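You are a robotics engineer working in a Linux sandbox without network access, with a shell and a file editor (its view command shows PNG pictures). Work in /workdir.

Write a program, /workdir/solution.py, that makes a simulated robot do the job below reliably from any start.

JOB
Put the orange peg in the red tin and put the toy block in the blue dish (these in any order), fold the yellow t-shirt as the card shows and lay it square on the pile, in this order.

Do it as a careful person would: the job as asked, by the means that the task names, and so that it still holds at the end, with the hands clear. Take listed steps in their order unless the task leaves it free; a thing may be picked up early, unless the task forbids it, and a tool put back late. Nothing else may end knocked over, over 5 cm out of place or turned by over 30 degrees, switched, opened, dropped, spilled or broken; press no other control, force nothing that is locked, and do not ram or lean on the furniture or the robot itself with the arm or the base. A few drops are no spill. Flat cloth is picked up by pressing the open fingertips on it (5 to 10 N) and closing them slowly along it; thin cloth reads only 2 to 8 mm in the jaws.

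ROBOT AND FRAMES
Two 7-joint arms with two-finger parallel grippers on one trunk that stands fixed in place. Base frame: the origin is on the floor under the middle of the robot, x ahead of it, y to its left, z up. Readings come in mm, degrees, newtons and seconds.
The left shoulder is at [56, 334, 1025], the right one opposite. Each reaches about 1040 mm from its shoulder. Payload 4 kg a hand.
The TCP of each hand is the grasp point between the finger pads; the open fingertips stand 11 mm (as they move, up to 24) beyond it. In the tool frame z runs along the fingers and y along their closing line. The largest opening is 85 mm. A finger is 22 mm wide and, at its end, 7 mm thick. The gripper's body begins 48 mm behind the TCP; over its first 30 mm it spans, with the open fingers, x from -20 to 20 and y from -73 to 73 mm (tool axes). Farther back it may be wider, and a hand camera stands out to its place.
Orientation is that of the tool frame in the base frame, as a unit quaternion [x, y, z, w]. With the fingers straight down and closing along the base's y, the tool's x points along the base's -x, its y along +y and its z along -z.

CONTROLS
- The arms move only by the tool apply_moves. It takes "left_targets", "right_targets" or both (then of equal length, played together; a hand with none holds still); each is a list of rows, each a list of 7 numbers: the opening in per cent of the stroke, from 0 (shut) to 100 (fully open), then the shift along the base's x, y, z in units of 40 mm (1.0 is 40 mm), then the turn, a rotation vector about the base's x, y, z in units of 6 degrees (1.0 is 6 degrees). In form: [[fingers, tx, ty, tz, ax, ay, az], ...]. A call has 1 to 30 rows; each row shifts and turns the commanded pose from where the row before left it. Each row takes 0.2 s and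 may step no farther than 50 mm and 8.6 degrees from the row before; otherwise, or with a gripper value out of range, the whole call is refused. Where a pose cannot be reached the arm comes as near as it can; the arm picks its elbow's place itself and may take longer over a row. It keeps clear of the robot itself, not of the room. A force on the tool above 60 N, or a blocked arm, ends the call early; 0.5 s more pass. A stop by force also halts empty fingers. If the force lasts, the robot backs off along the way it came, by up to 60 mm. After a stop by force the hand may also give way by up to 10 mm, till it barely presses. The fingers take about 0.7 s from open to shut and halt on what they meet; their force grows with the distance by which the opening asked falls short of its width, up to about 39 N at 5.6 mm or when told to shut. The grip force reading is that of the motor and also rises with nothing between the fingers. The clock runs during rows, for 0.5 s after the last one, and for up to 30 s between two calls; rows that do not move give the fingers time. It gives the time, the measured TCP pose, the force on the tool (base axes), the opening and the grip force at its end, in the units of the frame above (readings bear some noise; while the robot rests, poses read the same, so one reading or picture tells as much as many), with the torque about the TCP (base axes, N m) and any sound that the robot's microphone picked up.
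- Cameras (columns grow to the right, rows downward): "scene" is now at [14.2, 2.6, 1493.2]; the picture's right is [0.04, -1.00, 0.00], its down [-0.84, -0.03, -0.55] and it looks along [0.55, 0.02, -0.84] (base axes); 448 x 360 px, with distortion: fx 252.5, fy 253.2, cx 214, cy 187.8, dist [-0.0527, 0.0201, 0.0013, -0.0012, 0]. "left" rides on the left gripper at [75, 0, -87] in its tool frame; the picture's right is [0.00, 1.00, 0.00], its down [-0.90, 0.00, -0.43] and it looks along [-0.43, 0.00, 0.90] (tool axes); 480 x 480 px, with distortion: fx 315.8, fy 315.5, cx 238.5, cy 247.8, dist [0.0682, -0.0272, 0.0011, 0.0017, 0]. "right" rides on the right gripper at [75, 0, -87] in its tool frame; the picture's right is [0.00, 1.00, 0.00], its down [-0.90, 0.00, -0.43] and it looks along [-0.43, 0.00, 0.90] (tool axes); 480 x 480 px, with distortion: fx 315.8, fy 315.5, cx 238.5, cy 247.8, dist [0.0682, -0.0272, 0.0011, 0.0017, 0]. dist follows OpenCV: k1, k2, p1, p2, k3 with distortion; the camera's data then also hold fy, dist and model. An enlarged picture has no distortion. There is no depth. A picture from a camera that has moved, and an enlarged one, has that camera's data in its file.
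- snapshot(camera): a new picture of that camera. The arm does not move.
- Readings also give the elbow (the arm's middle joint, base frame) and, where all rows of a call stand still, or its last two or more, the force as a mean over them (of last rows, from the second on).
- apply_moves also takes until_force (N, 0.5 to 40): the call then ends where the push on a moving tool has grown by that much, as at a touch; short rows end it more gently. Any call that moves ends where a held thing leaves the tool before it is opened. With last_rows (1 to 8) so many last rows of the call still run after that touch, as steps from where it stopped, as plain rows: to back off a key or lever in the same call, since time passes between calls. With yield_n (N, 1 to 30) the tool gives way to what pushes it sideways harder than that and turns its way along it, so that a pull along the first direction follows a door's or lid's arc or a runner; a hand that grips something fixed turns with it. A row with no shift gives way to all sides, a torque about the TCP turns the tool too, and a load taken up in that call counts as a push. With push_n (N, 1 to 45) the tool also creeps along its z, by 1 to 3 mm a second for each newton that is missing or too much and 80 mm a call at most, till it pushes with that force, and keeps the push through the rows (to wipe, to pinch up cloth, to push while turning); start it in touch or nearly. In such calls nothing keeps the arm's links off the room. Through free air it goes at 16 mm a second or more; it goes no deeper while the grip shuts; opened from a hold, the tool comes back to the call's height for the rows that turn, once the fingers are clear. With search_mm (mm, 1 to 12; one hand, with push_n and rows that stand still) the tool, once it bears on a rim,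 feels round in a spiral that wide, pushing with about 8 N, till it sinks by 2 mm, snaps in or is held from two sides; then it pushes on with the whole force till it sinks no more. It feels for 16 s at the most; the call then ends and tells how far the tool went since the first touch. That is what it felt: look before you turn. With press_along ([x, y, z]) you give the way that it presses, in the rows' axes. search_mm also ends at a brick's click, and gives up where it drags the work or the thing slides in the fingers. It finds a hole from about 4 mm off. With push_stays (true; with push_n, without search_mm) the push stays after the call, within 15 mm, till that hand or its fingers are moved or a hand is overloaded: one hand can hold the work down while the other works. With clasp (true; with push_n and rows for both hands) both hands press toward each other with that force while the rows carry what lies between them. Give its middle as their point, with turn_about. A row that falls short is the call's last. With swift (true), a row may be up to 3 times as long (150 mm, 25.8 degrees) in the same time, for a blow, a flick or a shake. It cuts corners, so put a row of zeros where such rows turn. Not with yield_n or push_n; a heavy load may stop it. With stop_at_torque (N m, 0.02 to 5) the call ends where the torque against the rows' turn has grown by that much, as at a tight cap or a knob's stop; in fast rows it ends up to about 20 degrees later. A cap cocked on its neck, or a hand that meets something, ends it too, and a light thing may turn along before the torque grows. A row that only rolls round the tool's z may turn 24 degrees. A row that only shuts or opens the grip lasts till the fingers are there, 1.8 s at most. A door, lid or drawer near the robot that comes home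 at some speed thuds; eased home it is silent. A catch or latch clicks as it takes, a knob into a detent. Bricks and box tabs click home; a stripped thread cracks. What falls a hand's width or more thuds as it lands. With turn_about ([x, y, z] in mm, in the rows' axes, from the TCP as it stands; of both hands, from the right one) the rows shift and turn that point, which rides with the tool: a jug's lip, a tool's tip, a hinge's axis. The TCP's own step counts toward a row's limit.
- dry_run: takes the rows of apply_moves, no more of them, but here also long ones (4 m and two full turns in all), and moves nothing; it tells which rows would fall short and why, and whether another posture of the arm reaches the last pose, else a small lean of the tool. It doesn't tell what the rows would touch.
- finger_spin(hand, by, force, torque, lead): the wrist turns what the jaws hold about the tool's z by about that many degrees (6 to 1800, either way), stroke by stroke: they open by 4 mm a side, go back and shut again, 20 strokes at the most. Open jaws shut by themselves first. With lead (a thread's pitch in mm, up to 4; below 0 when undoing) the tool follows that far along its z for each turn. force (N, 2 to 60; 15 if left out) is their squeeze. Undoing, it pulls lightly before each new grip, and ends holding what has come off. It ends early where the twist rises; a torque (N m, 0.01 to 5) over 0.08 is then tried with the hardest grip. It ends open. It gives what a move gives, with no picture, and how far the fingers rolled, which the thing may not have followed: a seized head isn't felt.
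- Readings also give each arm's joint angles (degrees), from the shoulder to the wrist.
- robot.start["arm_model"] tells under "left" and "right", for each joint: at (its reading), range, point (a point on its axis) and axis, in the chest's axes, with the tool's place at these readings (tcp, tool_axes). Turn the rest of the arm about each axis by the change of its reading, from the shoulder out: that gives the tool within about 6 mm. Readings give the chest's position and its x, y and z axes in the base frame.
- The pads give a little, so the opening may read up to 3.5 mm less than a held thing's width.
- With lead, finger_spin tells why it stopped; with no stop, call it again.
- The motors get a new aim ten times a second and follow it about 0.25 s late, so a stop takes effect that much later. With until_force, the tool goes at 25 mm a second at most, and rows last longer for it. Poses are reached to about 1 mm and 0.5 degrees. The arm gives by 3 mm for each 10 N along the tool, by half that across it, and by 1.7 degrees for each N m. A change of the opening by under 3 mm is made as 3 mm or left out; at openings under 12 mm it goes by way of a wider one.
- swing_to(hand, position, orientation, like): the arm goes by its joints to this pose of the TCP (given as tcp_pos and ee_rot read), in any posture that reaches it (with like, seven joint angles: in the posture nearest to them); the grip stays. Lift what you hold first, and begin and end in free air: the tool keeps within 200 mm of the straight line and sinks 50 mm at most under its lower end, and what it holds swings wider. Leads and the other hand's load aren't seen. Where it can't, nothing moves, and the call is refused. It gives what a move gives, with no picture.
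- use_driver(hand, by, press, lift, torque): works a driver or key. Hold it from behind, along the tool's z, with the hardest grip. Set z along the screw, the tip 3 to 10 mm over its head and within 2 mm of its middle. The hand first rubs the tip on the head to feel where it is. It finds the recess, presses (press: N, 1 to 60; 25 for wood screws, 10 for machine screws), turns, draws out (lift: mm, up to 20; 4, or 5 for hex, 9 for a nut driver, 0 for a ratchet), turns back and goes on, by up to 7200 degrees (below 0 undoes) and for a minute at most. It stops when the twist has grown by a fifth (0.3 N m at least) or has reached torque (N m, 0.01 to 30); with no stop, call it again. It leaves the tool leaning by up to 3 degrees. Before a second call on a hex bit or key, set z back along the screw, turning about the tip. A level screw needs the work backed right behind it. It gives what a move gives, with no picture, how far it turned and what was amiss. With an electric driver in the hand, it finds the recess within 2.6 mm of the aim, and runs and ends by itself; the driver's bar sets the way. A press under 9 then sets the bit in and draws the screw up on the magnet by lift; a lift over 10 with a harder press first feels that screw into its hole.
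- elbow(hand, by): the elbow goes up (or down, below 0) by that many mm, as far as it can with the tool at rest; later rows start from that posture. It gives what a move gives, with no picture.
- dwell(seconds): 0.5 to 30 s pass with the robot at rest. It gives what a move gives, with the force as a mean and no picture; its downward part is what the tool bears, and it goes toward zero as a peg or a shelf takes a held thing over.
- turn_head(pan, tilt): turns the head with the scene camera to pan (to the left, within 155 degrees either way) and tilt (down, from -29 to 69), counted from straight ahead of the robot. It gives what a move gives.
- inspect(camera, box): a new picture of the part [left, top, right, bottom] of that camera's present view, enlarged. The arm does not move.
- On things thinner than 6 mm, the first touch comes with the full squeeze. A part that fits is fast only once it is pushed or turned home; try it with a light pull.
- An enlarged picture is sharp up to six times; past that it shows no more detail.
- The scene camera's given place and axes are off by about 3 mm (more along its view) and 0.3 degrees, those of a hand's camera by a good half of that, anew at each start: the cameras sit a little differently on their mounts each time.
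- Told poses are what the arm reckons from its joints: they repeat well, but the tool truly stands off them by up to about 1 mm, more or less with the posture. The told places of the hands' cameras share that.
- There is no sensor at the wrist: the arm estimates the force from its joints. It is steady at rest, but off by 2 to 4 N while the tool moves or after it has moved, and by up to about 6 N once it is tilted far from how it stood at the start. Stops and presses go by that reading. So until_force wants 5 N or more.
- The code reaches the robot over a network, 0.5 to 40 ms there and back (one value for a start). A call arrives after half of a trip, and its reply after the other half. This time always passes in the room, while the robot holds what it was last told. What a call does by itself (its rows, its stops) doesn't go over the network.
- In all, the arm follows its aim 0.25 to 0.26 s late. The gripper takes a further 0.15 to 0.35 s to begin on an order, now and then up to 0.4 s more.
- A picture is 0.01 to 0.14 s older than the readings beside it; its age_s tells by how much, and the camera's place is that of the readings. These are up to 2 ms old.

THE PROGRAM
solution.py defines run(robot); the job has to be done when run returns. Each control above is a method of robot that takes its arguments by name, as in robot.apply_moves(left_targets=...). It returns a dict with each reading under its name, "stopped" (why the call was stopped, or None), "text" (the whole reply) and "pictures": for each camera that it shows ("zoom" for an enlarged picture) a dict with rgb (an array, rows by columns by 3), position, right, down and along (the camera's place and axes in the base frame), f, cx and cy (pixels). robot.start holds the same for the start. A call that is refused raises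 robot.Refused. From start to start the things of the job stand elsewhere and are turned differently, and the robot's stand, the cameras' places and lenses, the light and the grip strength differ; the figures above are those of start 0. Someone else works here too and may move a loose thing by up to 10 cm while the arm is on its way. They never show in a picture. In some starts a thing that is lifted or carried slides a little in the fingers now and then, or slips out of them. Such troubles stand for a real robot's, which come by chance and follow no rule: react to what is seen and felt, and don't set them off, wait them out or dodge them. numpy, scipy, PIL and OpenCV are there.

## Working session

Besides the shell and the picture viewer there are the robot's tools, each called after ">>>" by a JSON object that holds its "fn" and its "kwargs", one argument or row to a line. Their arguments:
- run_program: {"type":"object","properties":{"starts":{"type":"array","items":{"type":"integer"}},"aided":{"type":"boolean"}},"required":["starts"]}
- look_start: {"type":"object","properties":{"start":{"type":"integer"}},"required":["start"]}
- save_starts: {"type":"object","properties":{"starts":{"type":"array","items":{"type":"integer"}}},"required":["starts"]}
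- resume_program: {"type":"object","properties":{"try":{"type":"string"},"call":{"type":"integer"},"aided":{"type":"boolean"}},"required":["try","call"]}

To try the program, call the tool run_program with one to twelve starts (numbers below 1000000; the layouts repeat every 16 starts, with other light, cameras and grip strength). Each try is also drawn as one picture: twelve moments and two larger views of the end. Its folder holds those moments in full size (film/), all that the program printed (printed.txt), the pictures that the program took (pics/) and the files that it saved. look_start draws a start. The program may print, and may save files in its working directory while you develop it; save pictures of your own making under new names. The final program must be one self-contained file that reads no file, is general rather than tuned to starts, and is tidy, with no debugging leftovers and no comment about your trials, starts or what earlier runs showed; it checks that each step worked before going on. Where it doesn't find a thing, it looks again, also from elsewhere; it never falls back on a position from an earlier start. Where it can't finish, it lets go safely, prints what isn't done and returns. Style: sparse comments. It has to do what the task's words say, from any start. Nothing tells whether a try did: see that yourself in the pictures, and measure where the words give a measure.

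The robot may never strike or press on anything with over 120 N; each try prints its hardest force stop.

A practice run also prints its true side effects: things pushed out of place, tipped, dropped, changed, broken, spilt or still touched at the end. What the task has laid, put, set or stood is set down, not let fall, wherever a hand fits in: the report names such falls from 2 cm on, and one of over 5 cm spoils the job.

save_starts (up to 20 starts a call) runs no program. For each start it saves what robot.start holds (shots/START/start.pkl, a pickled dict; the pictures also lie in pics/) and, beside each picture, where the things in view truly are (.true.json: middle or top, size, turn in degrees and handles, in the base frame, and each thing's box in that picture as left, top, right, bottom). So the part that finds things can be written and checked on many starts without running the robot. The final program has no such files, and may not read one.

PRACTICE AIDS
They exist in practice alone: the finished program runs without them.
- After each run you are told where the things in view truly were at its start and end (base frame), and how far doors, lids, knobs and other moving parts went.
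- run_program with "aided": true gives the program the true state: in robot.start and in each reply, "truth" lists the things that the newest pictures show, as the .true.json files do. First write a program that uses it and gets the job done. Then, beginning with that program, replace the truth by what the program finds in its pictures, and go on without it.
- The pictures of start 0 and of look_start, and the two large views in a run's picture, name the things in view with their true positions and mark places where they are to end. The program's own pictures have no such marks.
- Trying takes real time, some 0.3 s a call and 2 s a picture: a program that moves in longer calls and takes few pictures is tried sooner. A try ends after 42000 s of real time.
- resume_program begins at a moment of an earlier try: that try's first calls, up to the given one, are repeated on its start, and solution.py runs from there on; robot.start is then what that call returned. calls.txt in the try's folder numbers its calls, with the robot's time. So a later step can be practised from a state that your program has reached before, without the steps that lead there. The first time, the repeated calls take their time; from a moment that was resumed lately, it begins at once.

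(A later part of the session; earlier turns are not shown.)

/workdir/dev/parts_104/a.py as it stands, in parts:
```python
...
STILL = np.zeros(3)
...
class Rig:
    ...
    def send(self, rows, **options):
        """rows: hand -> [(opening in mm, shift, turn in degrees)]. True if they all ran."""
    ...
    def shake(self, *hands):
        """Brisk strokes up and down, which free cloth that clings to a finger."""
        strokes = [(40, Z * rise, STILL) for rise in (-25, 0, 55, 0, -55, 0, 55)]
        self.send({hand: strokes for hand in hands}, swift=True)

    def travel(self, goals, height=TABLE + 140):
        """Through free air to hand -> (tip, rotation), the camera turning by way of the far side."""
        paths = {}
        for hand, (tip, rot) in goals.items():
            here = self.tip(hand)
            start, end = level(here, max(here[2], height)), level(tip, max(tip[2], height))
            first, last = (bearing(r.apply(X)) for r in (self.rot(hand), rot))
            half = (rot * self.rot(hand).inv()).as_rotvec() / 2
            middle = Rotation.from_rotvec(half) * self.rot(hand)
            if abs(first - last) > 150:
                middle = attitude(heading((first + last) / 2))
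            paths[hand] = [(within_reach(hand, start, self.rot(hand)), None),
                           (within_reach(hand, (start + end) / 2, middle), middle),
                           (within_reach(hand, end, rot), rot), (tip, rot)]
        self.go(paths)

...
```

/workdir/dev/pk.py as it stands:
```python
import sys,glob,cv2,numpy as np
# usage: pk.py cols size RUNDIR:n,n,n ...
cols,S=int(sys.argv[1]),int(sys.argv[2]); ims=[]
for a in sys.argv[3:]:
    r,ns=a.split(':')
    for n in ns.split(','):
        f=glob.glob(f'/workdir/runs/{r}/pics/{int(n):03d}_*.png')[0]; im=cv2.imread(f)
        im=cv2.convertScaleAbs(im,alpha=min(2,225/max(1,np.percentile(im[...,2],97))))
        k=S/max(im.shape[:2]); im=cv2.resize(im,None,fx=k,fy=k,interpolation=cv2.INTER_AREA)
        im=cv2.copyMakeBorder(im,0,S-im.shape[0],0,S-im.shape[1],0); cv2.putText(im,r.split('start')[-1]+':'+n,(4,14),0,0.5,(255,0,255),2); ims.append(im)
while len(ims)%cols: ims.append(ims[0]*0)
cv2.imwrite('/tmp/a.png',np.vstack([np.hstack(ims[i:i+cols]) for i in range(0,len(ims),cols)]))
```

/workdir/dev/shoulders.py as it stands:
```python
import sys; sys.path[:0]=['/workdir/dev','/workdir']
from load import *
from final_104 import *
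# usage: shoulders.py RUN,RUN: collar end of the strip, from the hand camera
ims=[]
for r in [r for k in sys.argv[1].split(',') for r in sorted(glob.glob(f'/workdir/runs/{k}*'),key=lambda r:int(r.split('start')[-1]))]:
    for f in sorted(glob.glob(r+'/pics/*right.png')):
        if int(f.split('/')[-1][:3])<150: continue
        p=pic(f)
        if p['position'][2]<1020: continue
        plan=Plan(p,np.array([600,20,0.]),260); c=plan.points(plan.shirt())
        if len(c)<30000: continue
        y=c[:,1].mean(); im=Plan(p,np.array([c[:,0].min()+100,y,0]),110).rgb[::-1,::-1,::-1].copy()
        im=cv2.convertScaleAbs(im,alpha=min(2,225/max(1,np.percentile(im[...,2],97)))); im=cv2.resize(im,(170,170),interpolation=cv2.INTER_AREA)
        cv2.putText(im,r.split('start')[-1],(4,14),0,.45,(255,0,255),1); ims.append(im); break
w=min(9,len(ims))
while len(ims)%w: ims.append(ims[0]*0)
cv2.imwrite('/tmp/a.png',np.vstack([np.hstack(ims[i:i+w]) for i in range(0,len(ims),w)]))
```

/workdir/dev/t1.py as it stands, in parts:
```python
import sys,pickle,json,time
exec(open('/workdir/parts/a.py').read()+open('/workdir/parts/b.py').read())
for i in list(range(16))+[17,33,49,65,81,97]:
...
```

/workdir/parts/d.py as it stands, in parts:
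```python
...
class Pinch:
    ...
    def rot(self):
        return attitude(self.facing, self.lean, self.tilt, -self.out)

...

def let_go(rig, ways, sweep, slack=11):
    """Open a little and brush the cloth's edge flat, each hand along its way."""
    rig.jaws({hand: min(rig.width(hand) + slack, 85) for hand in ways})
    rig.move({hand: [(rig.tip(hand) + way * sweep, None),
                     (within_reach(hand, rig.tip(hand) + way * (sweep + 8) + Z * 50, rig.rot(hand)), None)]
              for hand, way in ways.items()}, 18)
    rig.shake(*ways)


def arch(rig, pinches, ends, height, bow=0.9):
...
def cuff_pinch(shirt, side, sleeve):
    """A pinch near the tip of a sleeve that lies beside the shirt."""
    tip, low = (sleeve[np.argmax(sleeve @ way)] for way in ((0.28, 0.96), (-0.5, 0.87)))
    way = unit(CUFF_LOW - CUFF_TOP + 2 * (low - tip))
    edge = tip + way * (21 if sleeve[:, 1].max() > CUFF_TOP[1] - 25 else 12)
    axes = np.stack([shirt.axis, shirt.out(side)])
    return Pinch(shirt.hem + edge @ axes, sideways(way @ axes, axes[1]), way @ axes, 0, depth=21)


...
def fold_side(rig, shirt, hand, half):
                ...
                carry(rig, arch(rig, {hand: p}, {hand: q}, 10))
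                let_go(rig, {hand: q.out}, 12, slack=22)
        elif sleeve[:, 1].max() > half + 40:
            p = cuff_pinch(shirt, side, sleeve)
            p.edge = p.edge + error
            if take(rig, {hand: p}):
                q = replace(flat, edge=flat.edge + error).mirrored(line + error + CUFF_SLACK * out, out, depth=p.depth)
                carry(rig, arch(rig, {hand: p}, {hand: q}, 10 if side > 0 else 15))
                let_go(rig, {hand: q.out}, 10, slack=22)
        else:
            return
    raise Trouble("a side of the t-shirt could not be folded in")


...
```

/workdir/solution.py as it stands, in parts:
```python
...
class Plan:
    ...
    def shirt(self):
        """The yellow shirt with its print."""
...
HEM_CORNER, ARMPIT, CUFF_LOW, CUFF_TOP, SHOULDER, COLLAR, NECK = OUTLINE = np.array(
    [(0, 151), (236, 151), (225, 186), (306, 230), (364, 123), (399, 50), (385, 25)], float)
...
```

View /tmp/c.png

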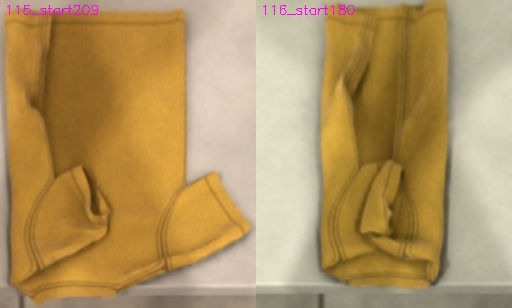

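View /tmp/a.png

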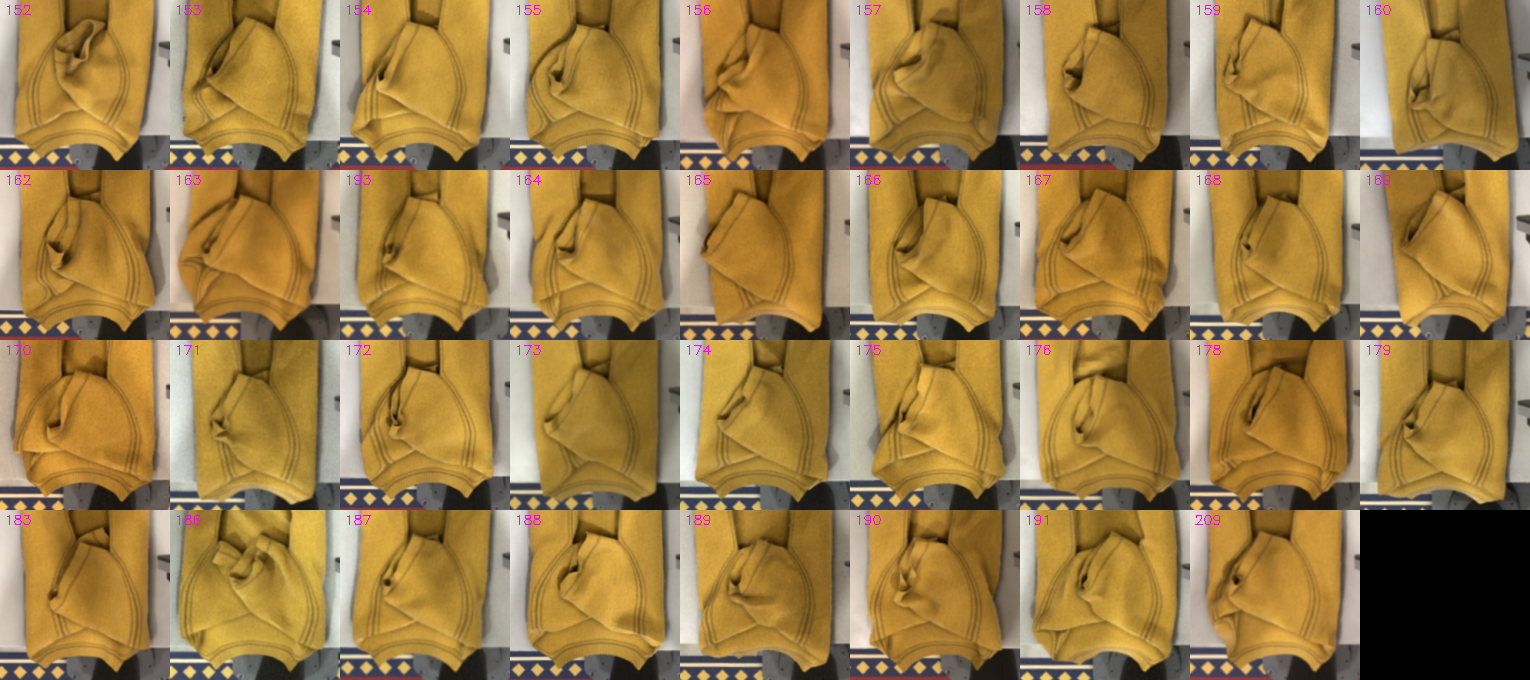

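```bash
cd /workdir && python3 - <<'E'
def sub(f, a, b):
    s = open(f).read(); assert s.count(a) == 1, (f, a, s.count(a)); open(f, 'w').write(s.replace(a, b))
sub('parts/a.py', '''    def travel(self, goals''', '''    def twist(self, *hands):
        """Brisk turns to and fro, which free a finger that has got inside a cuff."""
        turns = 25, 0, -25, -25, 0, 25, 25, 0, -25
        self.send({hand: [(40, STILL, self.rot(hand).apply(Z) * by) for by in turns] for hand in hands}, swift=True)

    def travel(self, goals''')
sub('parts/d.py', 'def let_go(rig, ways, sweep, slack=11):', 'def let_go(rig, ways, sweep, slack=11, twist=False):')
sub('parts/d.py', '''              for hand, way in ways.items()}, 18)
    rig.shake(*ways)''', '''              for hand, way in ways.items()}, 18)
    if twist:
        rig.twist(*ways)
    rig.shake(*ways)''')
sub('parts/d.py', 'let_go(rig, {hand: q.out}, 10, slack=22)', 'let_go(rig, {hand: q.out}, 10, slack=22, twist=True)')
sub('parts/d.py', '''    edge = tip + way * (21 if sleeve[:, 1].max() > CUFF_TOP[1] - 25 else 12)
''', '''    edge = tip + 13 * way
''')
sub('parts/d.py', '"""A pinch near the tip of a sleeve that lies beside the shirt."""', '"""A pinch on a cuff, so near its tip that the shoulder\'s edge stays taut."""')
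E
dev/mk.sh final; python3 dev/tidy.py; diff dev/final_104.py solution.py; cp solution.py dev/final_117.py; cp -r parts dev/parts_117
```

```text
1270 solution.py
long []
undefined set() unused {'ARMPIT', '__init__', 'HEM_CORNER', 'NECK'}
[]
145a146,150
>     def twist(self, *hands):
>         """Brisk turns to and fro, which free a finger that has got inside a cuff."""
>         turns = 25, 0, -25, -25, 0, 25, 25, 0, -25
>         self.send({hand: [(40, STILL, self.rot(hand).apply(Z) * by) for by in turns] for hand in hands}, swift=True)
> 
758c763
< def let_go(rig, ways, sweep, slack=11):
---
> def let_go(rig, ways, sweep, slack=11, twist=False):
763a769,770
>     if twist:
>         rig.twist(*ways)
915c922
<     """A pinch near the tip of a sleeve that lies beside the shirt."""
---
>     """A pinch on a cuff, so near its tip that the shoulder's edge stays taut."""
918c925
<     edge = tip + way * (21 if sleeve[:, 1].max() > CUFF_TOP[1] - 25 else 12)
---
>     edge = tip + 13 * way
958c965
<                 let_go(rig, {hand: q.out}, 10, slack=22)
---
>                 let_go(rig, {hand: q.out}, 10, slack=22, twist=True)
```

>>> {"fn": "run_program", "kwargs": {
  "starts": [181,182,184,185,192,194,195,196,197,198,199,200]
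}}

```text
start 181: the program ran to its end; ended at 366 s after 225 calls; force stops 0; side effects: none; picture: runs/117_start181/film.png
truly, at the start (base frame, mm): orange peg middle [545.0, 478.0, 748.0], turned -103.0 degrees; red tin top [655.0, 385.0, 744.0], turned -90.0 degrees; toy block middle [713.0, -223.0, 756.0], turned 2.0 degrees; blue dish top [695.0, -370.0, 744.0], turned -90.0 degrees; yellow t-shirt middle [629.0, 51.0, 742.0], its own corners (two of the hem, then the upper outer ends) [[437.0, 217.0, 742.0], [412.0, -83.0, 742.0], [711.0, -187.0, 743.0], [748.0, 272.0, 743.0]], the middle of its top edge [808.0, 36.0, 742.0], 100% lying open; red tin middle [655.0, 385.0, 760.0], turned -90.0 degrees; folded green t-shirt middle [530.0, -330.0, 791.0], turned -90.0 degrees; folded cream t-shirt middle [532.0, -325.0, 770.0], turned -89.0 degrees; folded blue t-shirt middle [527.0, -331.0, 750.0], turned -91.0 degrees; blue dish middle [695.0, -370.0, 750.0], turned -90.0 degrees
truly, at the end (base frame, mm): orange peg middle [658.0, 385.0, 752.0], turned 180.0 degrees; red tin top [655.0, 385.0, 744.0], turned -90.0 degrees; toy block middle [693.0, -372.0, 760.0], turned -3.0 degrees; blue dish top [695.0, -370.0, 744.0], turned -90.0 degrees; yellow t-shirt middle [518.0, -336.0, 813.0], its own corners (two of the hem, then the upper outer ends) [[601.0, -306.0, 810.0], [606.0, -366.0, 811.0], [537.0, -297.0, 809.0], [532.0, -378.0, 814.0]], the middle of its top edge [608.0, -345.0, 810.0], 27% lying open; folded green t-shirt middle [531.0, -330.0, 791.0], turned -90.0 degrees; folded cream t-shirt middle [532.0, -325.0, 770.0], turned -89.0 degrees; folded blue t-shirt middle [527.0, -331.0, 750.0], turned -91.0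 degrees; red tin middle [655.0, 385.0, 760.0], turned -90.0 degrees; blue dish middle [695.0, -370.0, 750.0], turned -90.0 degrees

start 182: the program ran to its end; ended at 371 s after 227 calls; force stops 0; side effects: none; picture: runs/117_start182/film.png
truly, at the start (base frame, mm): orange peg middle [560.0, 444.0, 748.0], turned 9.0 degrees; red tin top [655.0, 335.0, 744.0], turned -90.0 degrees; toy block middle [776.0, -267.0, 756.0], turned 148.0 degrees; blue dish top [695.0, -420.0, 744.0], turned -90.0 degrees; yellow t-shirt middle [625.0, -10.0, 742.0], its own corners (two of the hem, then the upper outer ends) [[420.0, 141.0, 742.0], [420.0, -161.0, 743.0], [726.0, -240.0, 743.0], [726.0, 220.0, 743.0]], the middle of its top edge [805.0, -10.0, 742.0], 100% lying open; red tin middle [655.0, 335.0, 760.0], turned -90.0 degrees; folded green t-shirt middle [530.0, -380.0, 791.0], turned -90.0 degrees; folded cream t-shirt middle [532.0, -375.0, 770.0], turned -89.0 degrees; folded blue t-shirt middle [527.0, -381.0, 750.0], turned -91.0 degrees
truly, at the end (base frame, mm): orange peg middle [657.0, 334.0, 752.0], turned 2.0 degrees; red tin top [655.0, 335.0, 744.0], turned -90.0 degrees; toy block middle [693.0, -420.0, 760.0], turned 172.0 degrees; blue dish top [695.0, -420.0, 744.0], turned -90.0 degrees; yellow t-shirt middle [521.0, -375.0, 813.0], its own corners (two of the hem, then the upper outer ends) [[611.0, -352.0, 810.0], [615.0, -422.0, 809.0], [521.0, -326.0, 810.0], [549.0, -404.0, 811.0]], the middle of its top edge [612.0, -382.0, 810.0], 27% lying open; folded green t-shirt middle [531.0, -380.0, 791.0], turned -90.0 degrees; folded cream t-shirt middle [532.0, -375.0, 770.0], turned -89.0 degrees; folded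 blue t-shirt middle [527.0, -381.0, 750.0], turned -91.0 degrees; blue dish middle [695.0, -420.0, 750.0], turned -90.0 degrees; red tin middle [655.0, 335.0, 760.0], turned -90.0 degrees

start 184: the program ran to its end; ended at 360 s after 225 calls; force stops 0; side effects: none; picture: runs/117_start184/film.png
truly, at the start (base frame, mm): orange peg middle [476.0, 276.0, 748.0], turned -175.0 degrees; red tin top [655.0, 335.0, 744.0], turned -90.0 degrees; toy block middle [749.0, -312.0, 756.0], turned 1.0 degrees; blue dish top [695.0, -420.0, 744.0], turned -90.0 degrees; yellow t-shirt middle [625.0, -10.0, 742.0], its own corners (two of the hem, then the upper outer ends) [[420.0, 141.0, 742.0], [420.0, -161.0, 743.0], [726.0, -240.0, 743.0], [726.0, 220.0, 743.0]], the middle of its top edge [805.0, -10.0, 742.0], 100% lying open; folded green t-shirt middle [531.0, -380.0, 791.0], turned -90.0 degrees; folded cream t-shirt middle [532.0, -375.0, 770.0], turned -89.0 degrees; folded blue t-shirt middle [527.0, -381.0, 750.0], turned -91.0 degrees; blue dish middle [695.0, -420.0, 750.0], turned -90.0 degrees; red tin middle [655.0, 335.0, 760.0], turned -90.0 degrees
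truly, at the end (base frame, mm): orange peg middle [659.0, 333.0, 752.0], turned -180.0 degrees; red tin top [655.0, 335.0, 744.0], turned -90.0 degrees; toy block middle [691.0, -422.0, 760.0], turned 82.0 degrees; blue dish top [695.0, -420.0, 744.0], turned -90.0 degrees; yellow t-shirt middle [519.0, -386.0, 813.0], its own corners (two of the hem, then the upper outer ends) [[600.0, -351.0, 812.0], [594.0, -425.0, 814.0], [539.0, -352.0, 810.0], [542.0, -407.0, 811.0]], the middle of its top edge [617.0, -385.0, 812.0], 28% lying open; folded green t-shirt middle [531.0, -380.0, 791.0], turned -90.0 degrees; folded cream t-shirt middle [532.0, -375.0, 770.0], turned -89.0 degrees; folded blue t-shirt middle [527.0, -381.0, 750.0], turned -91.0 degrees; blue dish middle [695.0, -420.0, 750.0], turned -90.0 degrees; red tin middle [655.0, 335.0, 760.0], turned -90.0 degrees

start 185: the program ran to its end; ended at 380 s after 234 calls; force stops 0; side effects: none; picture: runs/117_start185/film.png
truly, at the start (base frame, mm): orange peg middle [451.0, 206.0, 748.0], turned -103.0 degrees; red tin top [655.0, 285.0, 744.0], turned -90.0 degrees; toy block middle [728.0, -354.0, 756.0], turned 131.0 degrees; blue dish top [695.0, -470.0, 744.0], turned -90.0 degrees; yellow t-shirt middle [626.0, -39.0, 742.0], its own corners (two of the hem, then the upper outer ends) [[418.0, 107.0, 742.0], [424.0, -194.0, 742.0], [732.0, -267.0, 743.0], [722.0, 193.0, 743.0]], the middle of its top edge [806.0, -35.0, 742.0], 100% lying open; folded green t-shirt middle [530.0, -430.0, 791.0], turned -90.0 degrees; folded cream t-shirt middle [532.0, -425.0, 770.0], turned -89.0 degrees; red tin middle [655.0, 285.0, 760.0], turned -90.0 degrees; folded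 blue t-shirt middle [527.0, -431.0, 750.0], turned -91.0 degrees; blue dish middle [695.0, -470.0, 750.0], turned -90.0 degrees
truly, at the end (base frame, mm): orange peg middle [662.0, 281.0, 752.0], turned 175.0 degrees; red tin top [655.0, 285.0, 744.0], turned -90.0 degrees; toy block middle [696.0, -472.0, 760.0], turned 78.0 degrees; blue dish top [695.0, -470.0, 744.0], turned -90.0 degrees; yellow t-shirt middle [522.0, -427.0, 813.0], its own corners (two of the hem, then the upper outer ends) [[611.0, -407.0, 811.0], [611.0, -465.0, 812.0], [542.0, -382.0, 813.0], [549.0, -461.0, 822.0]], the middle of its top edge [611.0, -435.0, 812.0], 27% lying open; folded green t-shirt middle [531.0, -430.0, 791.0], turned -90.0 degrees; folded cream t-shirt middle [532.0, -425.0, 770.0], turned -89.0 degrees; folded blue t-shirt middle [527.0, -431.0, 750.0], turned -91.0 degrees; blue dish middle [695.0, -470.0, 750.0], turned -90.0 degrees; red tin middle [655.0, 285.0, 760.0], turned -90.0 degrees

start 192: the program ran to its end; ended at 377 s after 233 calls; force stops 0; side effects: none; picture: runs/117_start192/film.png
truly, at the start (base frame, mm): orange peg middle [529.0, 347.0, 748.0], turned -12.0 degrees; red tin top [655.0, 435.0, 744.0], turned -90.0 degrees; toy block middle [752.0, -198.0, 756.0], turned -147.0 degrees; blue dish top [695.0, -320.0, 744.0], turned -90.0 degrees; yellow t-shirt middle [640.0, 113.0, 742.0], its own corners (two of the hem, then the upper outer ends) [[443.0, 274.0, 742.0], [427.0, -27.0, 742.0], [729.0, -123.0, 743.0], [753.0, 337.0, 743.0]], the middle of its top edge [820.0, 103.0, 742.0], 100% lying open; folded green t-shirt middle [530.0, -280.0, 791.0], turned -90.0 degrees; folded cream t-shirt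 middle [532.0, -275.0, 770.0], turned -89.0 degrees; folded blue t-shirt middle [527.0, -281.0, 750.0], turned -91.0 degrees; red tin middle [655.0, 435.0, 760.0], turned -90.0 degrees; blue dish middle [695.0, -320.0, 750.0], turned -90.0 degrees
truly, at the end (base frame, mm): orange peg middle [655.0, 433.0, 752.0], turned 13.0 degrees; red tin top [655.0, 435.0, 744.0], turned -90.0 degrees; toy block middle [694.0, -320.0, 760.0], turned -179.0 degrees; blue dish top [695.0, -320.0, 744.0], turned -90.0 degrees; yellow t-shirt middle [515.0, -280.0, 814.0], its own corners (two of the hem, then the upper outer ends) [[584.0, -248.0, 813.0], [603.0, -295.0, 812.0], [512.0, -244.0, 810.0], [531.0, -327.0, 814.0]], the middle of its top edge [608.0, -270.0, 809.0], 26% lying open; red tin middle [655.0, 435.0, 760.0], turned -90.0 degrees; folded green t-shirt middle [531.0, -280.0, 791.0], turned -90.0 degrees; folded cream t-shirt middle [532.0, -275.0, 770.0], turned -89.0 degrees; folded blue t-shirt middle [527.0, -281.0, 750.0], turned -91.0 degrees; blue dish middle [695.0, -320.0, 750.0], turned -90.0 degrees

start 194: the program ran to its end; ended at 372 s after 227 calls; force stops 0; side effects: none; picture: runs/117_start194/film.png
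truly, at the start (base frame, mm): orange peg middle [471.0, 389.0, 748.0], turned 29.0 degrees; red tin top [655.0, 385.0, 744.0], turned -90.0 degrees; toy block middle [770.0, -219.0, 756.0], turned -109.0 degrees; blue dish top [695.0, -370.0, 744.0], turned -90.0 degrees; yellow t-shirt middle [641.0, 57.0, 742.0], its own corners (two of the hem, then the upper outer ends) [[442.0, 216.0, 742.0], [430.0, -85.0, 742.0], [732.0, -177.0, 743.0], [751.0, 283.0, 743.0]], the middle of its top edge [821.0, 50.0, 742.0], 100% lying open; red tin middle [655.0, 385.0, 760.0], turned -90.0 degrees; folded green t-shirt middle [531.0, -330.0, 791.0], turned -90.0 degrees; folded cream t-shirt middle [532.0, -325.0, 770.0], turned -89.0 degrees; folded blue t-shirt middle [527.0, -331.0, 750.0], turned -91.0 degrees; blue dish middle [695.0, -370.0, 750.0], turned -90.0 degrees
truly, at the end (base frame, mm): orange peg middle [656.0, 385.0, 752.0], turned 9.0 degrees; red tin top [655.0, 385.0, 744.0], turned -90.0 degrees; toy block middle [693.0, -369.0, 760.0], turned -93.0 degrees; blue dish top [695.0, -370.0, 744.0], turned -90.0 degrees; yellow t-shirt middle [522.0, -332.0, 812.0], its own corners (two of the hem, then the upper outer ends) [[618.0, -306.0, 815.0], [607.0, -370.0, 809.0], [535.0, -294.0, 810.0], [533.0, -381.0, 814.0]], the middle of its top edge [617.0, -333.0, 807.0], 28% lying open; folded green t-shirt middle [531.0, -330.0, 791.0], turned -90.0 degrees; folded cream t-shirt middle [532.0, -325.0, 770.0], turned -89.0 degrees; folded blue t-shirt middle [527.0, -331.0, 750.0], turned -91.0 degrees; red tin middle [655.0, 385.0, 760.0], turned -90.0 degrees; blue dish middle [695.0, -370.0, 750.0], turned -90.0 degrees

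start 195: the program ran to its end; ended at 460 s after 298 calls; force stops 0; side effects: none; picture: runs/117_start195/film.png
truly, at the start (base frame, mm): orange peg middle [500.0, 358.0, 748.0], turned 108.0 degrees; red tin top [705.0, 385.0, 744.0], turned -90.0 degrees; toy block middle [663.0, -162.0, 756.0], turned 6.0 degrees; blue dish top [745.0, -370.0, 744.0], turned -90.0 degrees; yellow t-shirt middle [688.0, 54.0, 742.0], its own corners (two of the hem, then the upper outer ends) [[482.0, 203.0, 742.0], [484.0, -98.0, 743.0], [790.0, -176.0, 743.0], [787.0, 285.0, 743.0]], the middle of its top edge [868.0, 55.0, 742.0], 100% lying open; folded green t-shirt middle [580.0, -330.0, 791.0], turned -90.0 degrees; red tin middle [705.0, 385.0, 760.0], turned -90.0 degrees; folded cream t-shirt middle [582.0, -325.0, 770.0], turned -89.0 degrees; folded blue t-shirt middle [577.0, -331.0, 750.0], turned -91.0 degrees; blue dish middle [745.0, -370.0, 750.0], turned -90.0 degrees
truly, at the end (base frame, mm): orange peg middle [620.0, 378.0, 748.0], turned 94.0 degrees; red tin top [703.0, 385.0, 744.0], turned -90.0 degrees; toy block middle [743.0, -371.0, 760.0], turned 87.0 degrees; blue dish top [745.0, -370.0, 744.0], turned -90.0 degrees; yellow t-shirt middle [564.0, -337.0, 815.0], its own corners (two of the hem, then the upper outer ends) [[609.0, -285.0, 811.0], [648.0, -359.0, 810.0], [577.0, -305.0, 806.0], [573.0, -354.0, 812.0]], the middle of its top edge [665.0, -341.0, 805.0], 27% lying open; folded green t-shirt middle [581.0, -330.0, 791.0], turned -90.0 degrees; folded cream t-shirt middle [582.0, -325.0, 770.0], turned -89.0 degrees; folded blue t-shirt middle [577.0, -331.0, 750.0], turned -91.0 degrees; red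 tin middle [703.0, 385.0, 760.0], turned -90.0 degrees; blue dish middle [745.0, -370.0, 750.0], turned -90.0 degrees
Not done: putting the peg in the tin (the orange peg is not in the red tin).
Not done: folding the t-shirt on to the pile (the t-shirt lies on the pile, but it is not square).

start 196: the program ran to its end; ended at 361 s after 227 calls; force stops 0; side effects: none; picture: runs/117_start196/film.png
truly, at the start (base frame, mm): orange peg middle [518.0, 287.0, 748.0], turned 12.0 degrees; red tin top [655.0, 385.0, 744.0], turned -90.0 degrees; toy block middle [693.0, -256.0, 756.0], turned 173.0 degrees; blue dish top [695.0, -370.0, 744.0], turned -90.0 degrees; yellow t-shirt middle [616.0, 59.0, 742.0], its own corners (two of the hem, then the upper outer ends) [[406.0, 202.0, 742.0], [416.0, -99.0, 742.0], [725.0, -167.0, 743.0], [709.0, 293.0, 743.0]], the middle of its top edge [796.0, 65.0, 742.0], 100% lying open; folded green t-shirt middle [530.0, -330.0, 791.0], turned -90.0 degrees; folded cream t-shirt middle [532.0, -325.0, 770.0], turned -89.0 degrees; folded blue t-shirt middle [527.0, -331.0, 750.0], turned -91.0 degrees; red tin middle [655.0, 385.0, 760.0], turned -90.0 degrees; blue dish middle [695.0, -370.0, 750.0], turned -90.0 degrees
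truly, at the end (base frame, mm): orange peg middle [657.0, 384.0, 752.0], turned 10.0 degrees; red tin top [655.0, 385.0, 744.0], turned -90.0 degrees; toy block middle [693.0, -368.0, 760.0], turned 86.0 degrees; blue dish top [695.0, -370.0, 744.0], turned -90.0 degrees; yellow t-shirt middle [522.0, -335.0, 812.0], its own corners (two of the hem, then the upper outer ends) [[613.0, -302.0, 811.0], [621.0, -370.0, 811.0], [528.0, -291.0, 810.0], [518.0, -362.0, 812.0]], the middle of its top edge [615.0, -335.0, 814.0], 28% lying open; folded green t-shirt middle [530.0, -330.0, 791.0], turned -90.0 degrees; folded cream t-shirt middle [532.0, -325.0, 770.0], turned -89.0 degrees; folded blue t-shirt middle [527.0, -331.0, 750.0], turned -91.0 degrees; red tin middle [655.0, 385.0, 760.0], turned -90.0 degrees; blue dish middle [695.0, -370.0, 750.0], turned -90.0 degrees

start 197: the program ran to its end; ended at 381 s after 238 calls; force stops 0; side effects: none; picture: runs/117_start197/film.png
truly, at the start (base frame, mm): orange peg middle [545.0, 478.0, 748.0], turned -103.0 degrees; red tin top [655.0, 385.0, 744.0], turned -90.0 degrees; toy block middle [713.0, -223.0, 756.0], turned 2.0 degrees; blue dish top [695.0, -370.0, 744.0], turned -90.0 degrees; yellow t-shirt middle [629.0, 51.0, 742.0], its own corners (two of the hem, then the upper outer ends) [[437.0, 217.0, 742.0], [412.0, -83.0, 742.0], [711.0, -187.0, 743.0], [748.0, 272.0, 743.0]], the middle of its top edge [808.0, 36.0, 742.0], 100% lying open; folded green t-shirt middle [530.0, -330.0, 791.0], turned -90.0 degrees; red tin middle [655.0, 385.0, 760.0], turned -90.0 degrees; folded cream t-shirt middle [532.0, -325.0, 770.0], turned -89.0 degrees; folded blue t-shirt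 middle [527.0, -331.0, 750.0], turned -91.0 degrees
truly, at the end (base frame, mm): orange peg middle [662.0, 382.0, 752.0], turned -177.0 degrees; red tin top [655.0, 385.0, 744.0], turned -90.0 degrees; toy block middle [694.0, -370.0, 760.0], turned -4.0 degrees; blue dish top [695.0, -370.0, 744.0], turned -90.0 degrees; yellow t-shirt middle [514.0, -328.0, 814.0], its own corners (two of the hem, then the upper outer ends) [[602.0, -318.0, 810.0], [594.0, -351.0, 810.0], [538.0, -289.0, 810.0], [525.0, -364.0, 815.0]], the middle of its top edge [604.0, -318.0, 813.0], 27% lying open; folded green t-shirt middle [531.0, -330.0, 791.0], turned -90.0 degrees; folded cream t-shirt middle [532.0, -325.0, 770.0], turned -89.0 degrees; folded blue t-shirt middle [527.0, -331.0, 750.0], turned -91.0 degrees; red tin middle [655.0, 385.0, 760.0], turned -90.0 degrees; blue dish middle [695.0, -370.0, 750.0], turned -90.0 degrees

start 198: the program ran to its end; ended at 406 s after 246 calls; force stops 0; side effects: none; picture: runs/117_start198/film.png
truly, at the start (base frame, mm): orange peg middle [560.0, 444.0, 748.0], turned 9.0 degrees; red tin top [655.0, 335.0, 744.0], turned -90.0 degrees; toy block middle [776.0, -267.0, 756.0], turned 148.0 degrees; blue dish top [695.0, -420.0, 744.0], turned -90.0 degrees; yellow t-shirt middle [625.0, -10.0, 742.0], its own corners (two of the hem, then the upper outer ends) [[420.0, 141.0, 742.0], [420.0, -161.0, 743.0], [726.0, -240.0, 743.0], [726.0, 220.0, 743.0]], the middle of its top edge [805.0, -10.0, 742.0], 100% lying open; folded green t-shirt middle [530.0, -380.0, 791.0], turned -90.0 degrees; folded cream t-shirt middle [532.0, -375.0, 770.0], turned -89.0 degrees; folded blue t-shirt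 middle [527.0, -381.0, 750.0], turned -91.0 degrees; red tin middle [655.0, 335.0, 760.0], turned -90.0 degrees; blue dish middle [695.0, -420.0, 750.0], turned -90.0 degrees
truly, at the end (base frame, mm): orange peg middle [656.0, 335.0, 752.0], turned 3.0 degrees; red tin top [655.0, 335.0, 744.0], turned -90.0 degrees; toy block middle [694.0, -421.0, 760.0], turned 172.0 degrees; blue dish top [695.0, -420.0, 744.0], turned -90.0 degrees; yellow t-shirt middle [521.0, -380.0, 814.0], its own corners (two of the hem, then the upper outer ends) [[601.0, -363.0, 811.0], [609.0, -420.0, 811.0], [520.0, -347.0, 810.0], [521.0, -411.0, 811.0]], the middle of its top edge [617.0, -383.0, 813.0], 28% lying open; folded green t-shirt middle [531.0, -380.0, 791.0], turned -90.0 degrees; folded cream t-shirt middle [532.0, -375.0, 770.0], turned -89.0 degrees; folded blue t-shirt middle [527.0, -381.0, 750.0], turned -91.0 degrees; blue dish middle [695.0, -420.0, 750.0], turned -90.0 degrees; red tin middle [655.0, 335.0, 760.0], turned -90.0 degrees

start 199: the program ran to its end; ended at 371 s after 225 calls; force stops 0; side effects: none; picture: runs/117_start199/film.png
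truly, at the start (base frame, mm): orange peg middle [493.0, 303.0, 748.0], turned -118.0 degrees; red tin top [614.0, 363.0, 744.0], turned 75.0 degrees; toy block middle [586.0, -161.0, 756.0], turned 158.0 degrees; blue dish top [695.0, -370.0, 744.0], turned -90.0 degrees; yellow t-shirt middle [625.0, 40.0, 742.0], its own corners (two of the hem, then the upper outer ends) [[420.0, 191.0, 742.0], [420.0, -111.0, 743.0], [726.0, -190.0, 743.0], [726.0, 270.0, 743.0]], the middle of its top edge [805.0, 40.0, 742.0], 100% lying open; folded green t-shirt middle [530.0, -330.0, 791.0], turned -90.0 degrees; folded cream t-shirt middle [532.0, -325.0, 770.0], turned -89.0 degrees; red tin middle [614.0, 363.0, 760.0], turned 75.0 degrees; folded blue t-shirt middle [527.0, -331.0, 750.0], turned -91.0 degrees; blue dish middle [695.0, -370.0, 750.0], turned -90.0 degrees
truly, at the end (base frame, mm): orange peg middle [619.0, 361.0, 752.0], turned 179.0 degrees; red tin top [614.0, 363.0, 744.0], turned 75.0 degrees; toy block middle [695.0, -370.0, 760.0], turned 87.0 degrees; blue dish top [695.0, -370.0, 744.0], turned -90.0 degrees; yellow t-shirt middle [517.0, -332.0, 813.0], its own corners (two of the hem, then the upper outer ends) [[607.0, -308.0, 810.0], [597.0, -350.0, 809.0], [528.0, -284.0, 810.0], [520.0, -375.0, 814.0]], the middle of its top edge [611.0, -334.0, 810.0], 26% lying open; folded green t-shirt middle [531.0, -330.0, 791.0], turned -90.0 degrees; folded cream t-shirt middle [532.0, -325.0, 770.0], turned -89.0 degrees; folded blue t-shirt middle [527.0, -331.0, 750.0], turned -91.0 degrees; red tin middle [614.0, 363.0, 760.0], turned 75.0 degrees; blue dish middle [695.0, -370.0, 750.0], turned -90.0 degrees

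start 200: the program ran to its end; ended at 353 s after 223 calls; force stops 0; side effects: none; picture: runs/117_start200/film.png
truly, at the start (base frame, mm): orange peg middle [476.0, 276.0, 748.0], turned -175.0 degrees; red tin top [655.0, 335.0, 744.0], turned -90.0 degrees; toy block middle [749.0, -312.0, 756.0], turned 1.0 degrees; blue dish top [695.0, -420.0, 744.0], turned -90.0 degrees; yellow t-shirt middle [625.0, -10.0, 742.0], its own corners (two of the hem, then the upper outer ends) [[420.0, 141.0, 742.0], [420.0, -161.0, 743.0], [726.0, -240.0, 743.0], [726.0, 220.0, 743.0]], the middle of its top edge [805.0, -10.0, 742.0], 100% lying open; folded green t-shirt middle [530.0, -380.0, 791.0], turned -90.0 degrees; folded cream t-shirt middle [532.0, -375.0, 770.0], turned -89.0 degrees; folded blue t-shirt middle [527.0, -381.0, 750.0], turned -91.0 degrees; blue dish middle [695.0, -420.0, 750.0], turned -90.0 degrees; red tin middle [655.0, 335.0, 760.0], turned -90.0 degrees
truly, at the end (base frame, mm): orange peg middle [657.0, 333.0, 752.0], turned -176.0 degrees; red tin top [655.0, 335.0, 744.0], turned -90.0 degrees; toy block middle [690.0, -421.0, 760.0], turned 82.0 degrees; blue dish top [695.0, -420.0, 744.0], turned -90.0 degrees; yellow t-shirt middle [517.0, -382.0, 812.0], its own corners (two of the hem, then the upper outer ends) [[599.0, -333.0, 814.0], [599.0, -423.0, 817.0], [533.0, -346.0, 806.0], [537.0, -424.0, 815.0]], the middle of its top edge [608.0, -386.0, 808.0], 29% lying open; folded green t-shirt middle [530.0, -380.0, 791.0], turned -90.0 degrees; folded cream t-shirt middle [532.0, -375.0, 770.0], turned -89.0 degrees; folded blue t-shirt middle [527.0, -381.0, 750.0], turned -91.0 degrees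; blue dish middle [695.0, -420.0, 750.0], turned -90.0 degrees; red tin middle [655.0, 335.0, 760.0], turned -90.0 degrees
```

```bash
cd /workdir; python3 dev/fin2.py 117; cp /tmp/a.png /tmp/c.png; python3 dev/shoulders.py 117; cat parts/c.py; ls runs/117_start195/pics | grep png | head -70 | tr '\n' ' '
```

```text
181 near/far/right/left [ 0 -6  6 -5] 193 x 177 turn -2 fill 0.92
182 near/far/right/left [-2 -2 -2  6] 195 x 179 turn -3 fill 0.90
184 near/far/right/left [-2 -6  7 -2] 191 x 185 turn 0 fill 0.91
185 near/far/right/left [ 2 -4 -2  6] 192 x 181 turn -4 fill 0.91
192 near/far/right/left [  4 -10   2  -2] 187 x 175 turn 4 fill 0.92
194 near/far/right/left [-4 -2  4  1] 191 x 183 turn -2 fill 0.90
195 near/far/right/left [12  0  1 -3] 210 x 178 turn 0 fill 0.84
196 near/far/right/left [ 0  0  6 -2] 199 x 184 turn 0 fill 0.90
197 near/far/right/left [  2 -12  -2   6] 189 x 184 turn 0 fill 0.92
198 near/far/right/left [-10  -2   1   8] 187 x 188 turn 0 fill 0.92
199 near/far/right/left [-2 -4  2 -4] 192 x 177 turn -2 fill 0.91
200 near/far/right/left [ 2 -6  6  3] 190 x 190 turn 2 fill 0.93

# Looking for things

def shoulder_line(hand, point):
    return unit(level(point - [56, 334 * SIDE[hand], 0]))


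def look_down(rig, hand, middle, radius, height, facing=None):
    """A picture from the hand's camera, from straight above, with the fingers out of the way."""
    facing = shoulder_line(hand, middle) if facing is None else facing
    rot = attitude(facing, 25)
    tip = level(middle, TABLE + height - 132) - facing * max(radius - 10, 35)
    rig.travel({hand: (within_reach(hand, tip, rot), rot)}, tip[2])
    return rig.snapshot(hand)


def search(rig, finder, name, sides=(1, -1, 0)):
    """finder(picture, middle, half), tried over the table with the scene camera and then with the hands."""
    rig.park()
    for side in sides:
        middle = np.array([620, 340 * side, TABLE])
        found = finder(rig.survey(middle, 260), middle, 280)
        if found:
            return found
    for side in sides:
        hand = "left" if side >= 0 else "right"
        for x in (520, 690):
            middle = np.array([x, 340 * side, TABLE])
            found = finder(look_down(rig, hand, middle, 70, 360, X), middle, 280)
            if found:
                return found
        rig.park(hand)
    raise Trouble(f"the {name} was not found")


def search_for(rig, kind, side):
    return search(rig, lambda *view: find(kind, *view), kind.name, (side, -side, 0))


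def search_pile(rig):
    return search(rig, lambda *view: find_pile(*view, TABLE + 60), "pile", (-1, 1, 0))


def measure_pile(rig):
    """The top of the pile, its height from two views."""
    for height in (330, 380, 420):
        pile = search_pile(rig)
        views = [look_down(rig, "right", pile.middle + Y * y, 100, height, X) for y in (70, -70)]
        # So near the body the shoulder can flip over; parking restores the posture.
        rig.park()
        (_, left, eye), (_, right, _) = (view["position"] for view in views)
        z = pile.middle[2]
        for _ in range(2):
            boxes = [find_pile(view, pile.middle, 200, z) for view in views]
            if None in boxes:
                break
            z = eye - (eye - z) * (left - right) / (left - right - (boxes[0].middle - boxes[1].middle)[1])
        if None not in boxes and abs(z - pile.middle[2]) < 40:
            return Box(level((boxes[0].middle + boxes[1].middle) / 2, z + PILE_ROUNDING),
                       unit(boxes[0].axis + boxes[1].axis), boxes[0].length + 7, boxes[0].width + 7)
    raise Trouble("the pile could not be measured")


def align_scene(rig, pile):
    outline = pile.middle - Z * PILE_ROUNDING
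    seen = find_pile(rig.survey(outline, 200), outline, 200, outline[2])
    if seen:
        rig.align(seen.middle, outline)


def close_look(rig, hand, kind, box):
    """A thing's outline from straight above it, following it if it has been moved."""
    small = kind.height * kind.lengths[1] < 2500
    height = 230 if small else 270
    for _ in range(5):
        picture = look_down(rig, hand, box.middle, box.length / 2, height)
        found = find(kind, picture, box.middle, 220)
        if found and np.linalg.norm(level(found.middle - box.middle)) < 25:
            return found
        box, height = found or box, height if found else height + 60
    return None


# The peg and the block

def grip_height(kind, lean, floor):
    """Where the fingertips are while they hold a thing that stands on a floor."""
    return floor + 1 + kind.height / 4 + 10 * np.sin(np.radians(lean))


def choose_grasp(hand, kind, box, goal, obstacles):
    """The direction and lean of a grasp that has room and reaches both places."""
    options = []
    for quarter in range(0, 360, 90 if kind is BLOCK else 180):
        facing = heading(bearing(box.axis) + quarter)
        if facing @ shoulder_line(hand, box.middle) < -0.3:
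            continue
        above = level(box.middle, TABLE + 85)
        lean = max(least_lean(hand, above, facing), least_lean(hand, level(goal, above[2]), shoulder_line(hand, goal)))
        short = max(0, stretch(hand, above, attitude(facing, lean)) - REACH)
        fingers = box.middle + np.outer((-55, -30, 30, 55), across(facing))
        room = min([other.distance(fingers).min() for other in obstacles] + [25])
        options.append((2 * room - 20 * short - lean + facing[0], facing, lean))
    return max(options, key=lambda option: option[0])[1:]


def pick(rig, hand, kind, box, vessel, target, pile):
    """True once the thing is in the fingers and lifted."""
    facing, lean = choose_grasp(hand, kind, box, target.middle, (pile, target))
    floor = TABLE + VESSEL_FLOOR * (target.distance(box.middle) == 0)
    rot, low = attitude(facing, lean), grip_height(kind, lean, floor)
    grasp = level(box.middle, low) + facing * np.tan(np.radians(lean)) * kind.height / 4
    clear = max(kind.height, vessel.height * (target.distance(box.middle) < 55), 60 * (pile.distance(box.middle) < 55))
    rig.jaws({hand: min(box.width, 36) + 24})
    rig.travel({hand: (grasp + Z * 75, rot)}, TABLE + 90)
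    again = find(kind, rig.snapshot(hand), box.middle, 150, floor)
    if not again or np.linalg.norm(level(again.middle - box.middle)) > 10:
        return False
    rig.go({hand: [(grasp + Z * (clear + 2), rot)]})
    if not rig.move({hand: [(grasp, rot)]}, 5, until_force=8) and rig.tip(hand)[2] > low + kind.height / 4:
        rig.shift({hand: Z * 90})
        return False
    rig.jaws({hand: 0})
    rig.shift({hand: Z * 20}, 10)
    note(rig, "picked")
    return rig.width(hand) > 5


def set_down(rig, hand, kind, vessel, box, pile):
    """Carry the held thing to the vessel and lower it to the floor there; True once it is let go."""
    lean = np.degrees(np.arccos(min(1, -rig.rot(hand).apply(Z)[2])))
    low = grip_height(kind, lean, TABLE + VESSEL_FLOOR)
    for _ in range(5):
        rot = attitude(shoulder_line(hand, box.middle), lean)
        above = level(box.middle, low + vessel.height + 28)
        blocked = pile.distance(np.linspace(rig.tip(hand), above)).min() < 45
        rig.travel({hand: (above, rot)}, low + 90 if blocked else above[2])
        error = rim_error(vessel, rig.snapshot(hand), box, rot.apply(X))
        note(rig, f"vessel {error:.0f}")
        if error < 18:
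            if rig.move({hand: [(level(box.middle, low + 12), rot)]}, 5, until_force=8):
                rig.move({hand: [(level(box.middle, low - 6), rot)]}, 1.5, until_force=6)
            if rig.tip(hand)[2] < low + 14 and rig.width(hand) > 5:
                rig.jaws({hand: rig.width(hand) + 14}, 3)
                rig.shift({hand: Z * 20}, 10)
                rig.shift({hand: Z * 80})
                return True
        if rig.width(hand) < 5:
            return False
        box = close_look(rig, hand, vessel, box) or search_for(rig, vessel, SIDE[hand])
    raise Trouble(f"the {kind.name} did not reach the floor of the {vessel.name}")


def lies_in(rig, hand, kind, vessel, box):
    box = close_look(rig, hand, vessel, box)
    found = box and find(kind, rig.snapshot(hand), box.middle, 120, TABLE + VESSEL_FLOOR)
    return bool(found) and replace(box, length=box.length - 25, width=box.width - 25).distance(found.middle) == 0


def stow(rig, kind, vessel, side):
    """Put a thing into its vessel."""
    for _ in range(6):
        pile, target, box = search_pile(rig), search_for(rig, vessel, side), search_for(rig, kind, side)
        hand = "left" if (target.middle + box.middle)[1] > 0 else "right"
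        try:
            target = close_look(rig, hand, vessel, target)
            box = target and close_look(rig, hand, kind, box)
            if not box:
                continue
            if pick(rig, hand, kind, box, vessel, target, pile):
                placed = set_down(rig, hand, kind, vessel, target, pile)
            else:
                placed = target.distance(box.middle) == 0
            if placed and lies_in(rig, hand, kind, vessel, target):
                return
        except Trouble:
            if rig.holds(hand):
                raise
        note(rig, "AGAIN")
    raise Trouble(f"the {kind.name} is not in the {vessel.name}")
000_left.png 000_right.png 000_scene.png 002_scene.png 009_zoom.png 010_zoom.png 011_zoom.png 013_left.png 016_left.png 019_left.png 028_zoom.png 029_zoom.png 030_zoom.png 033_left.png 035_left.png 039_left.png 045_zoom.png 046_zoom.png 047_zoom.png 049_left.png 052_left.png 055_left.png 062_zoom.png 063_zoom.png 064_zoom.png 066_left.png 068_left.png 072_left.png 078_zoom.png 079_zoom.png 080_zoom.png 083_left.png 085_left.png 089_left.png 095_zoom.png 096_zoom.png 097_zoom.png 099_left.png 101_left.png 105_left.png 111_zoom.png 112_zoom.png 113_zoom.png 116_right.png 118_right.png 122_right.png 129_right.png 137_right.png 138_right.png 140_zoom.png 143_right.png 145_right.png 147_zoom.png 148_zoom.png 149_zoom.png 150_zoom.png 155_left.png 156_right.png 172_zoom.png 173_zoom.png 177_left.png 189_zoom.png 193_left.png 206_zoom.png 207_zoom.png 211_right.png 223_zoom.png 227_right.png 239_zoom.png 246_zoom.png 
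```

View /tmp/c.png

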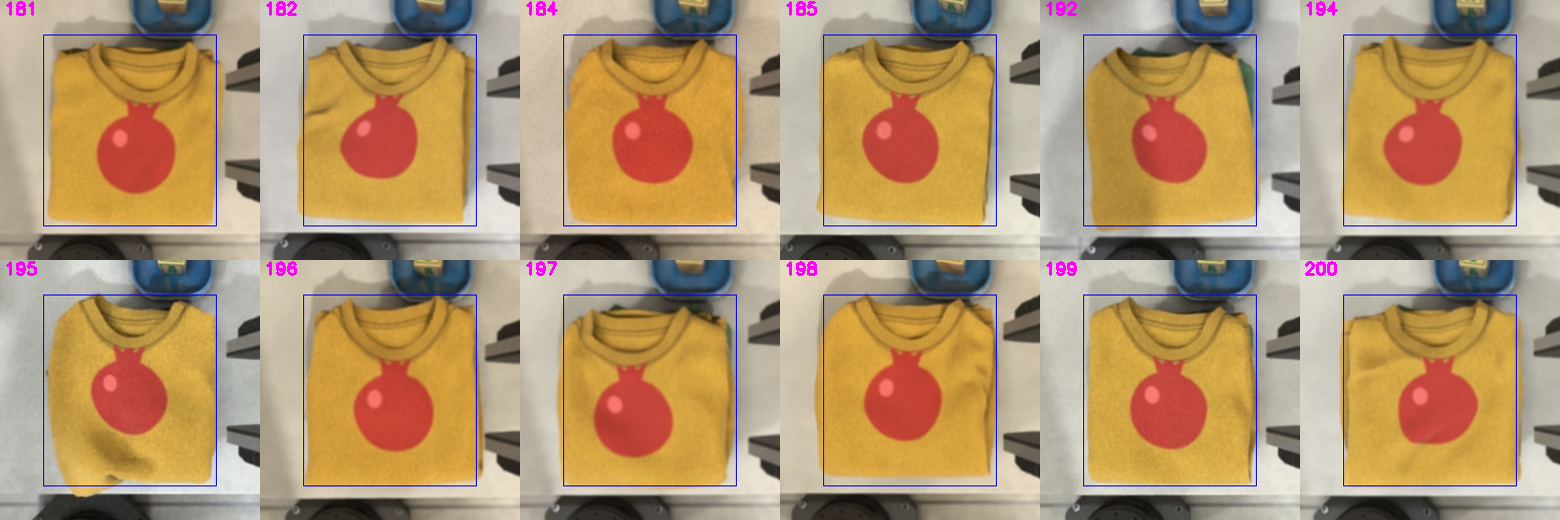

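View /tmp/a.png

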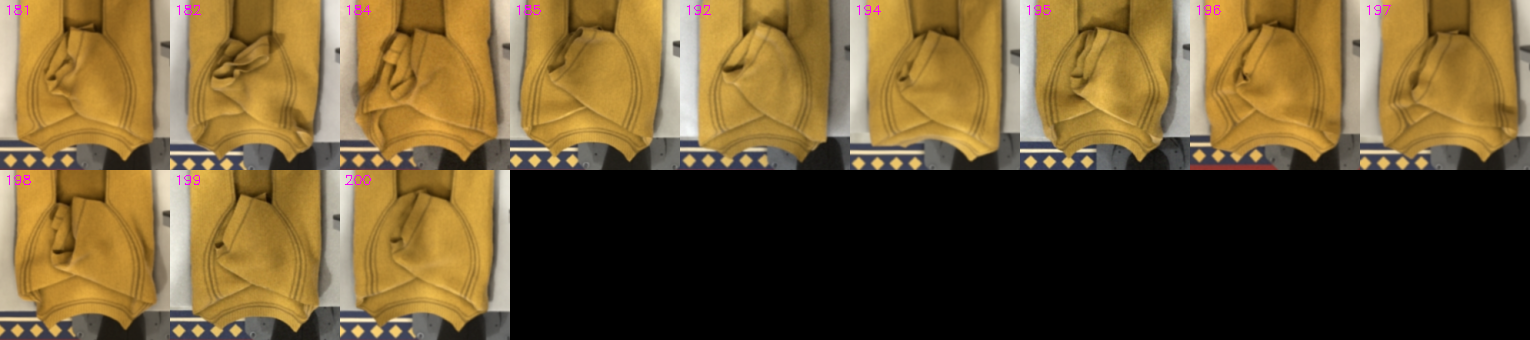

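```bash
cd /workdir && python3 dev/pk.py 6 270 117_start195:011,016,019,030,035,039,047,052,055,097,101,105; sed -n 1,62p runs/117_start195/calls.txt | cut -c1-24 | paste -sd'|'
```

```text
1 1.1 s turn_head|2 1.1 s snapshot|3 1.9 s apply_moves|4 8.3 s swing_to|5 9.0 s apply_moves|6 15.5 s swing_to|7 15.5 s inspect|8 15.7 s inspect|9 15.9 s inspect|10 18.6 s apply_moves|11 18.6 s snapshot|12 20.8 s apply_moves|13 20.8 s snapshot|14 22.3 s apply_moves|15 25.6 s apply_moves|16 25.6 s snapshot|17 26.6 s apply_moves|18 27.9 s apply_moves|19 29.3 s apply_moves|20 30.2 s apply_moves|21 32.8 s apply_moves|22 35.5 s apply_moves|23 35.5 s inspect|24 35.7 s inspect|25 35.9 s inspect|26 38.7 s apply_moves|27 38.7 s snapshot|28 40.1 s apply_moves|29 40.1 s snapshot|30 41.6 s apply_moves|31 44.9 s apply_moves|32 45.0 s snapshot|33 45.8 s apply_moves|34 47.2 s apply_moves|35 48.3 s apply_moves|36 51.8 s apply_moves|37 51.8 s inspect|38 52.0 s inspect|39 52.1 s inspect|40 55.6 s apply_moves|41 55.6 s snapshot|42 57.8 s apply_moves|43 57.8 s snapshot|44 58.7 s apply_moves|45 62.1 s apply_moves|46 62.1 s snapshot|47 62.9 s apply_moves|48 64.4 s apply_moves|49 65.5 s apply_moves|50 68.9 s apply_moves|51 68.9 s inspect|52 69.0 s inspect|53 69.2 s inspect|54 72.0 s apply_moves|55 72.0 s snapshot|56 73.5 s apply_moves|57 73.5 s snapshot|58 74.3 s apply_moves|59 77.7 s apply_moves|60 77.7 s snapshot|61 78.7 s apply_moves|62 80.3 s apply_moves
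```

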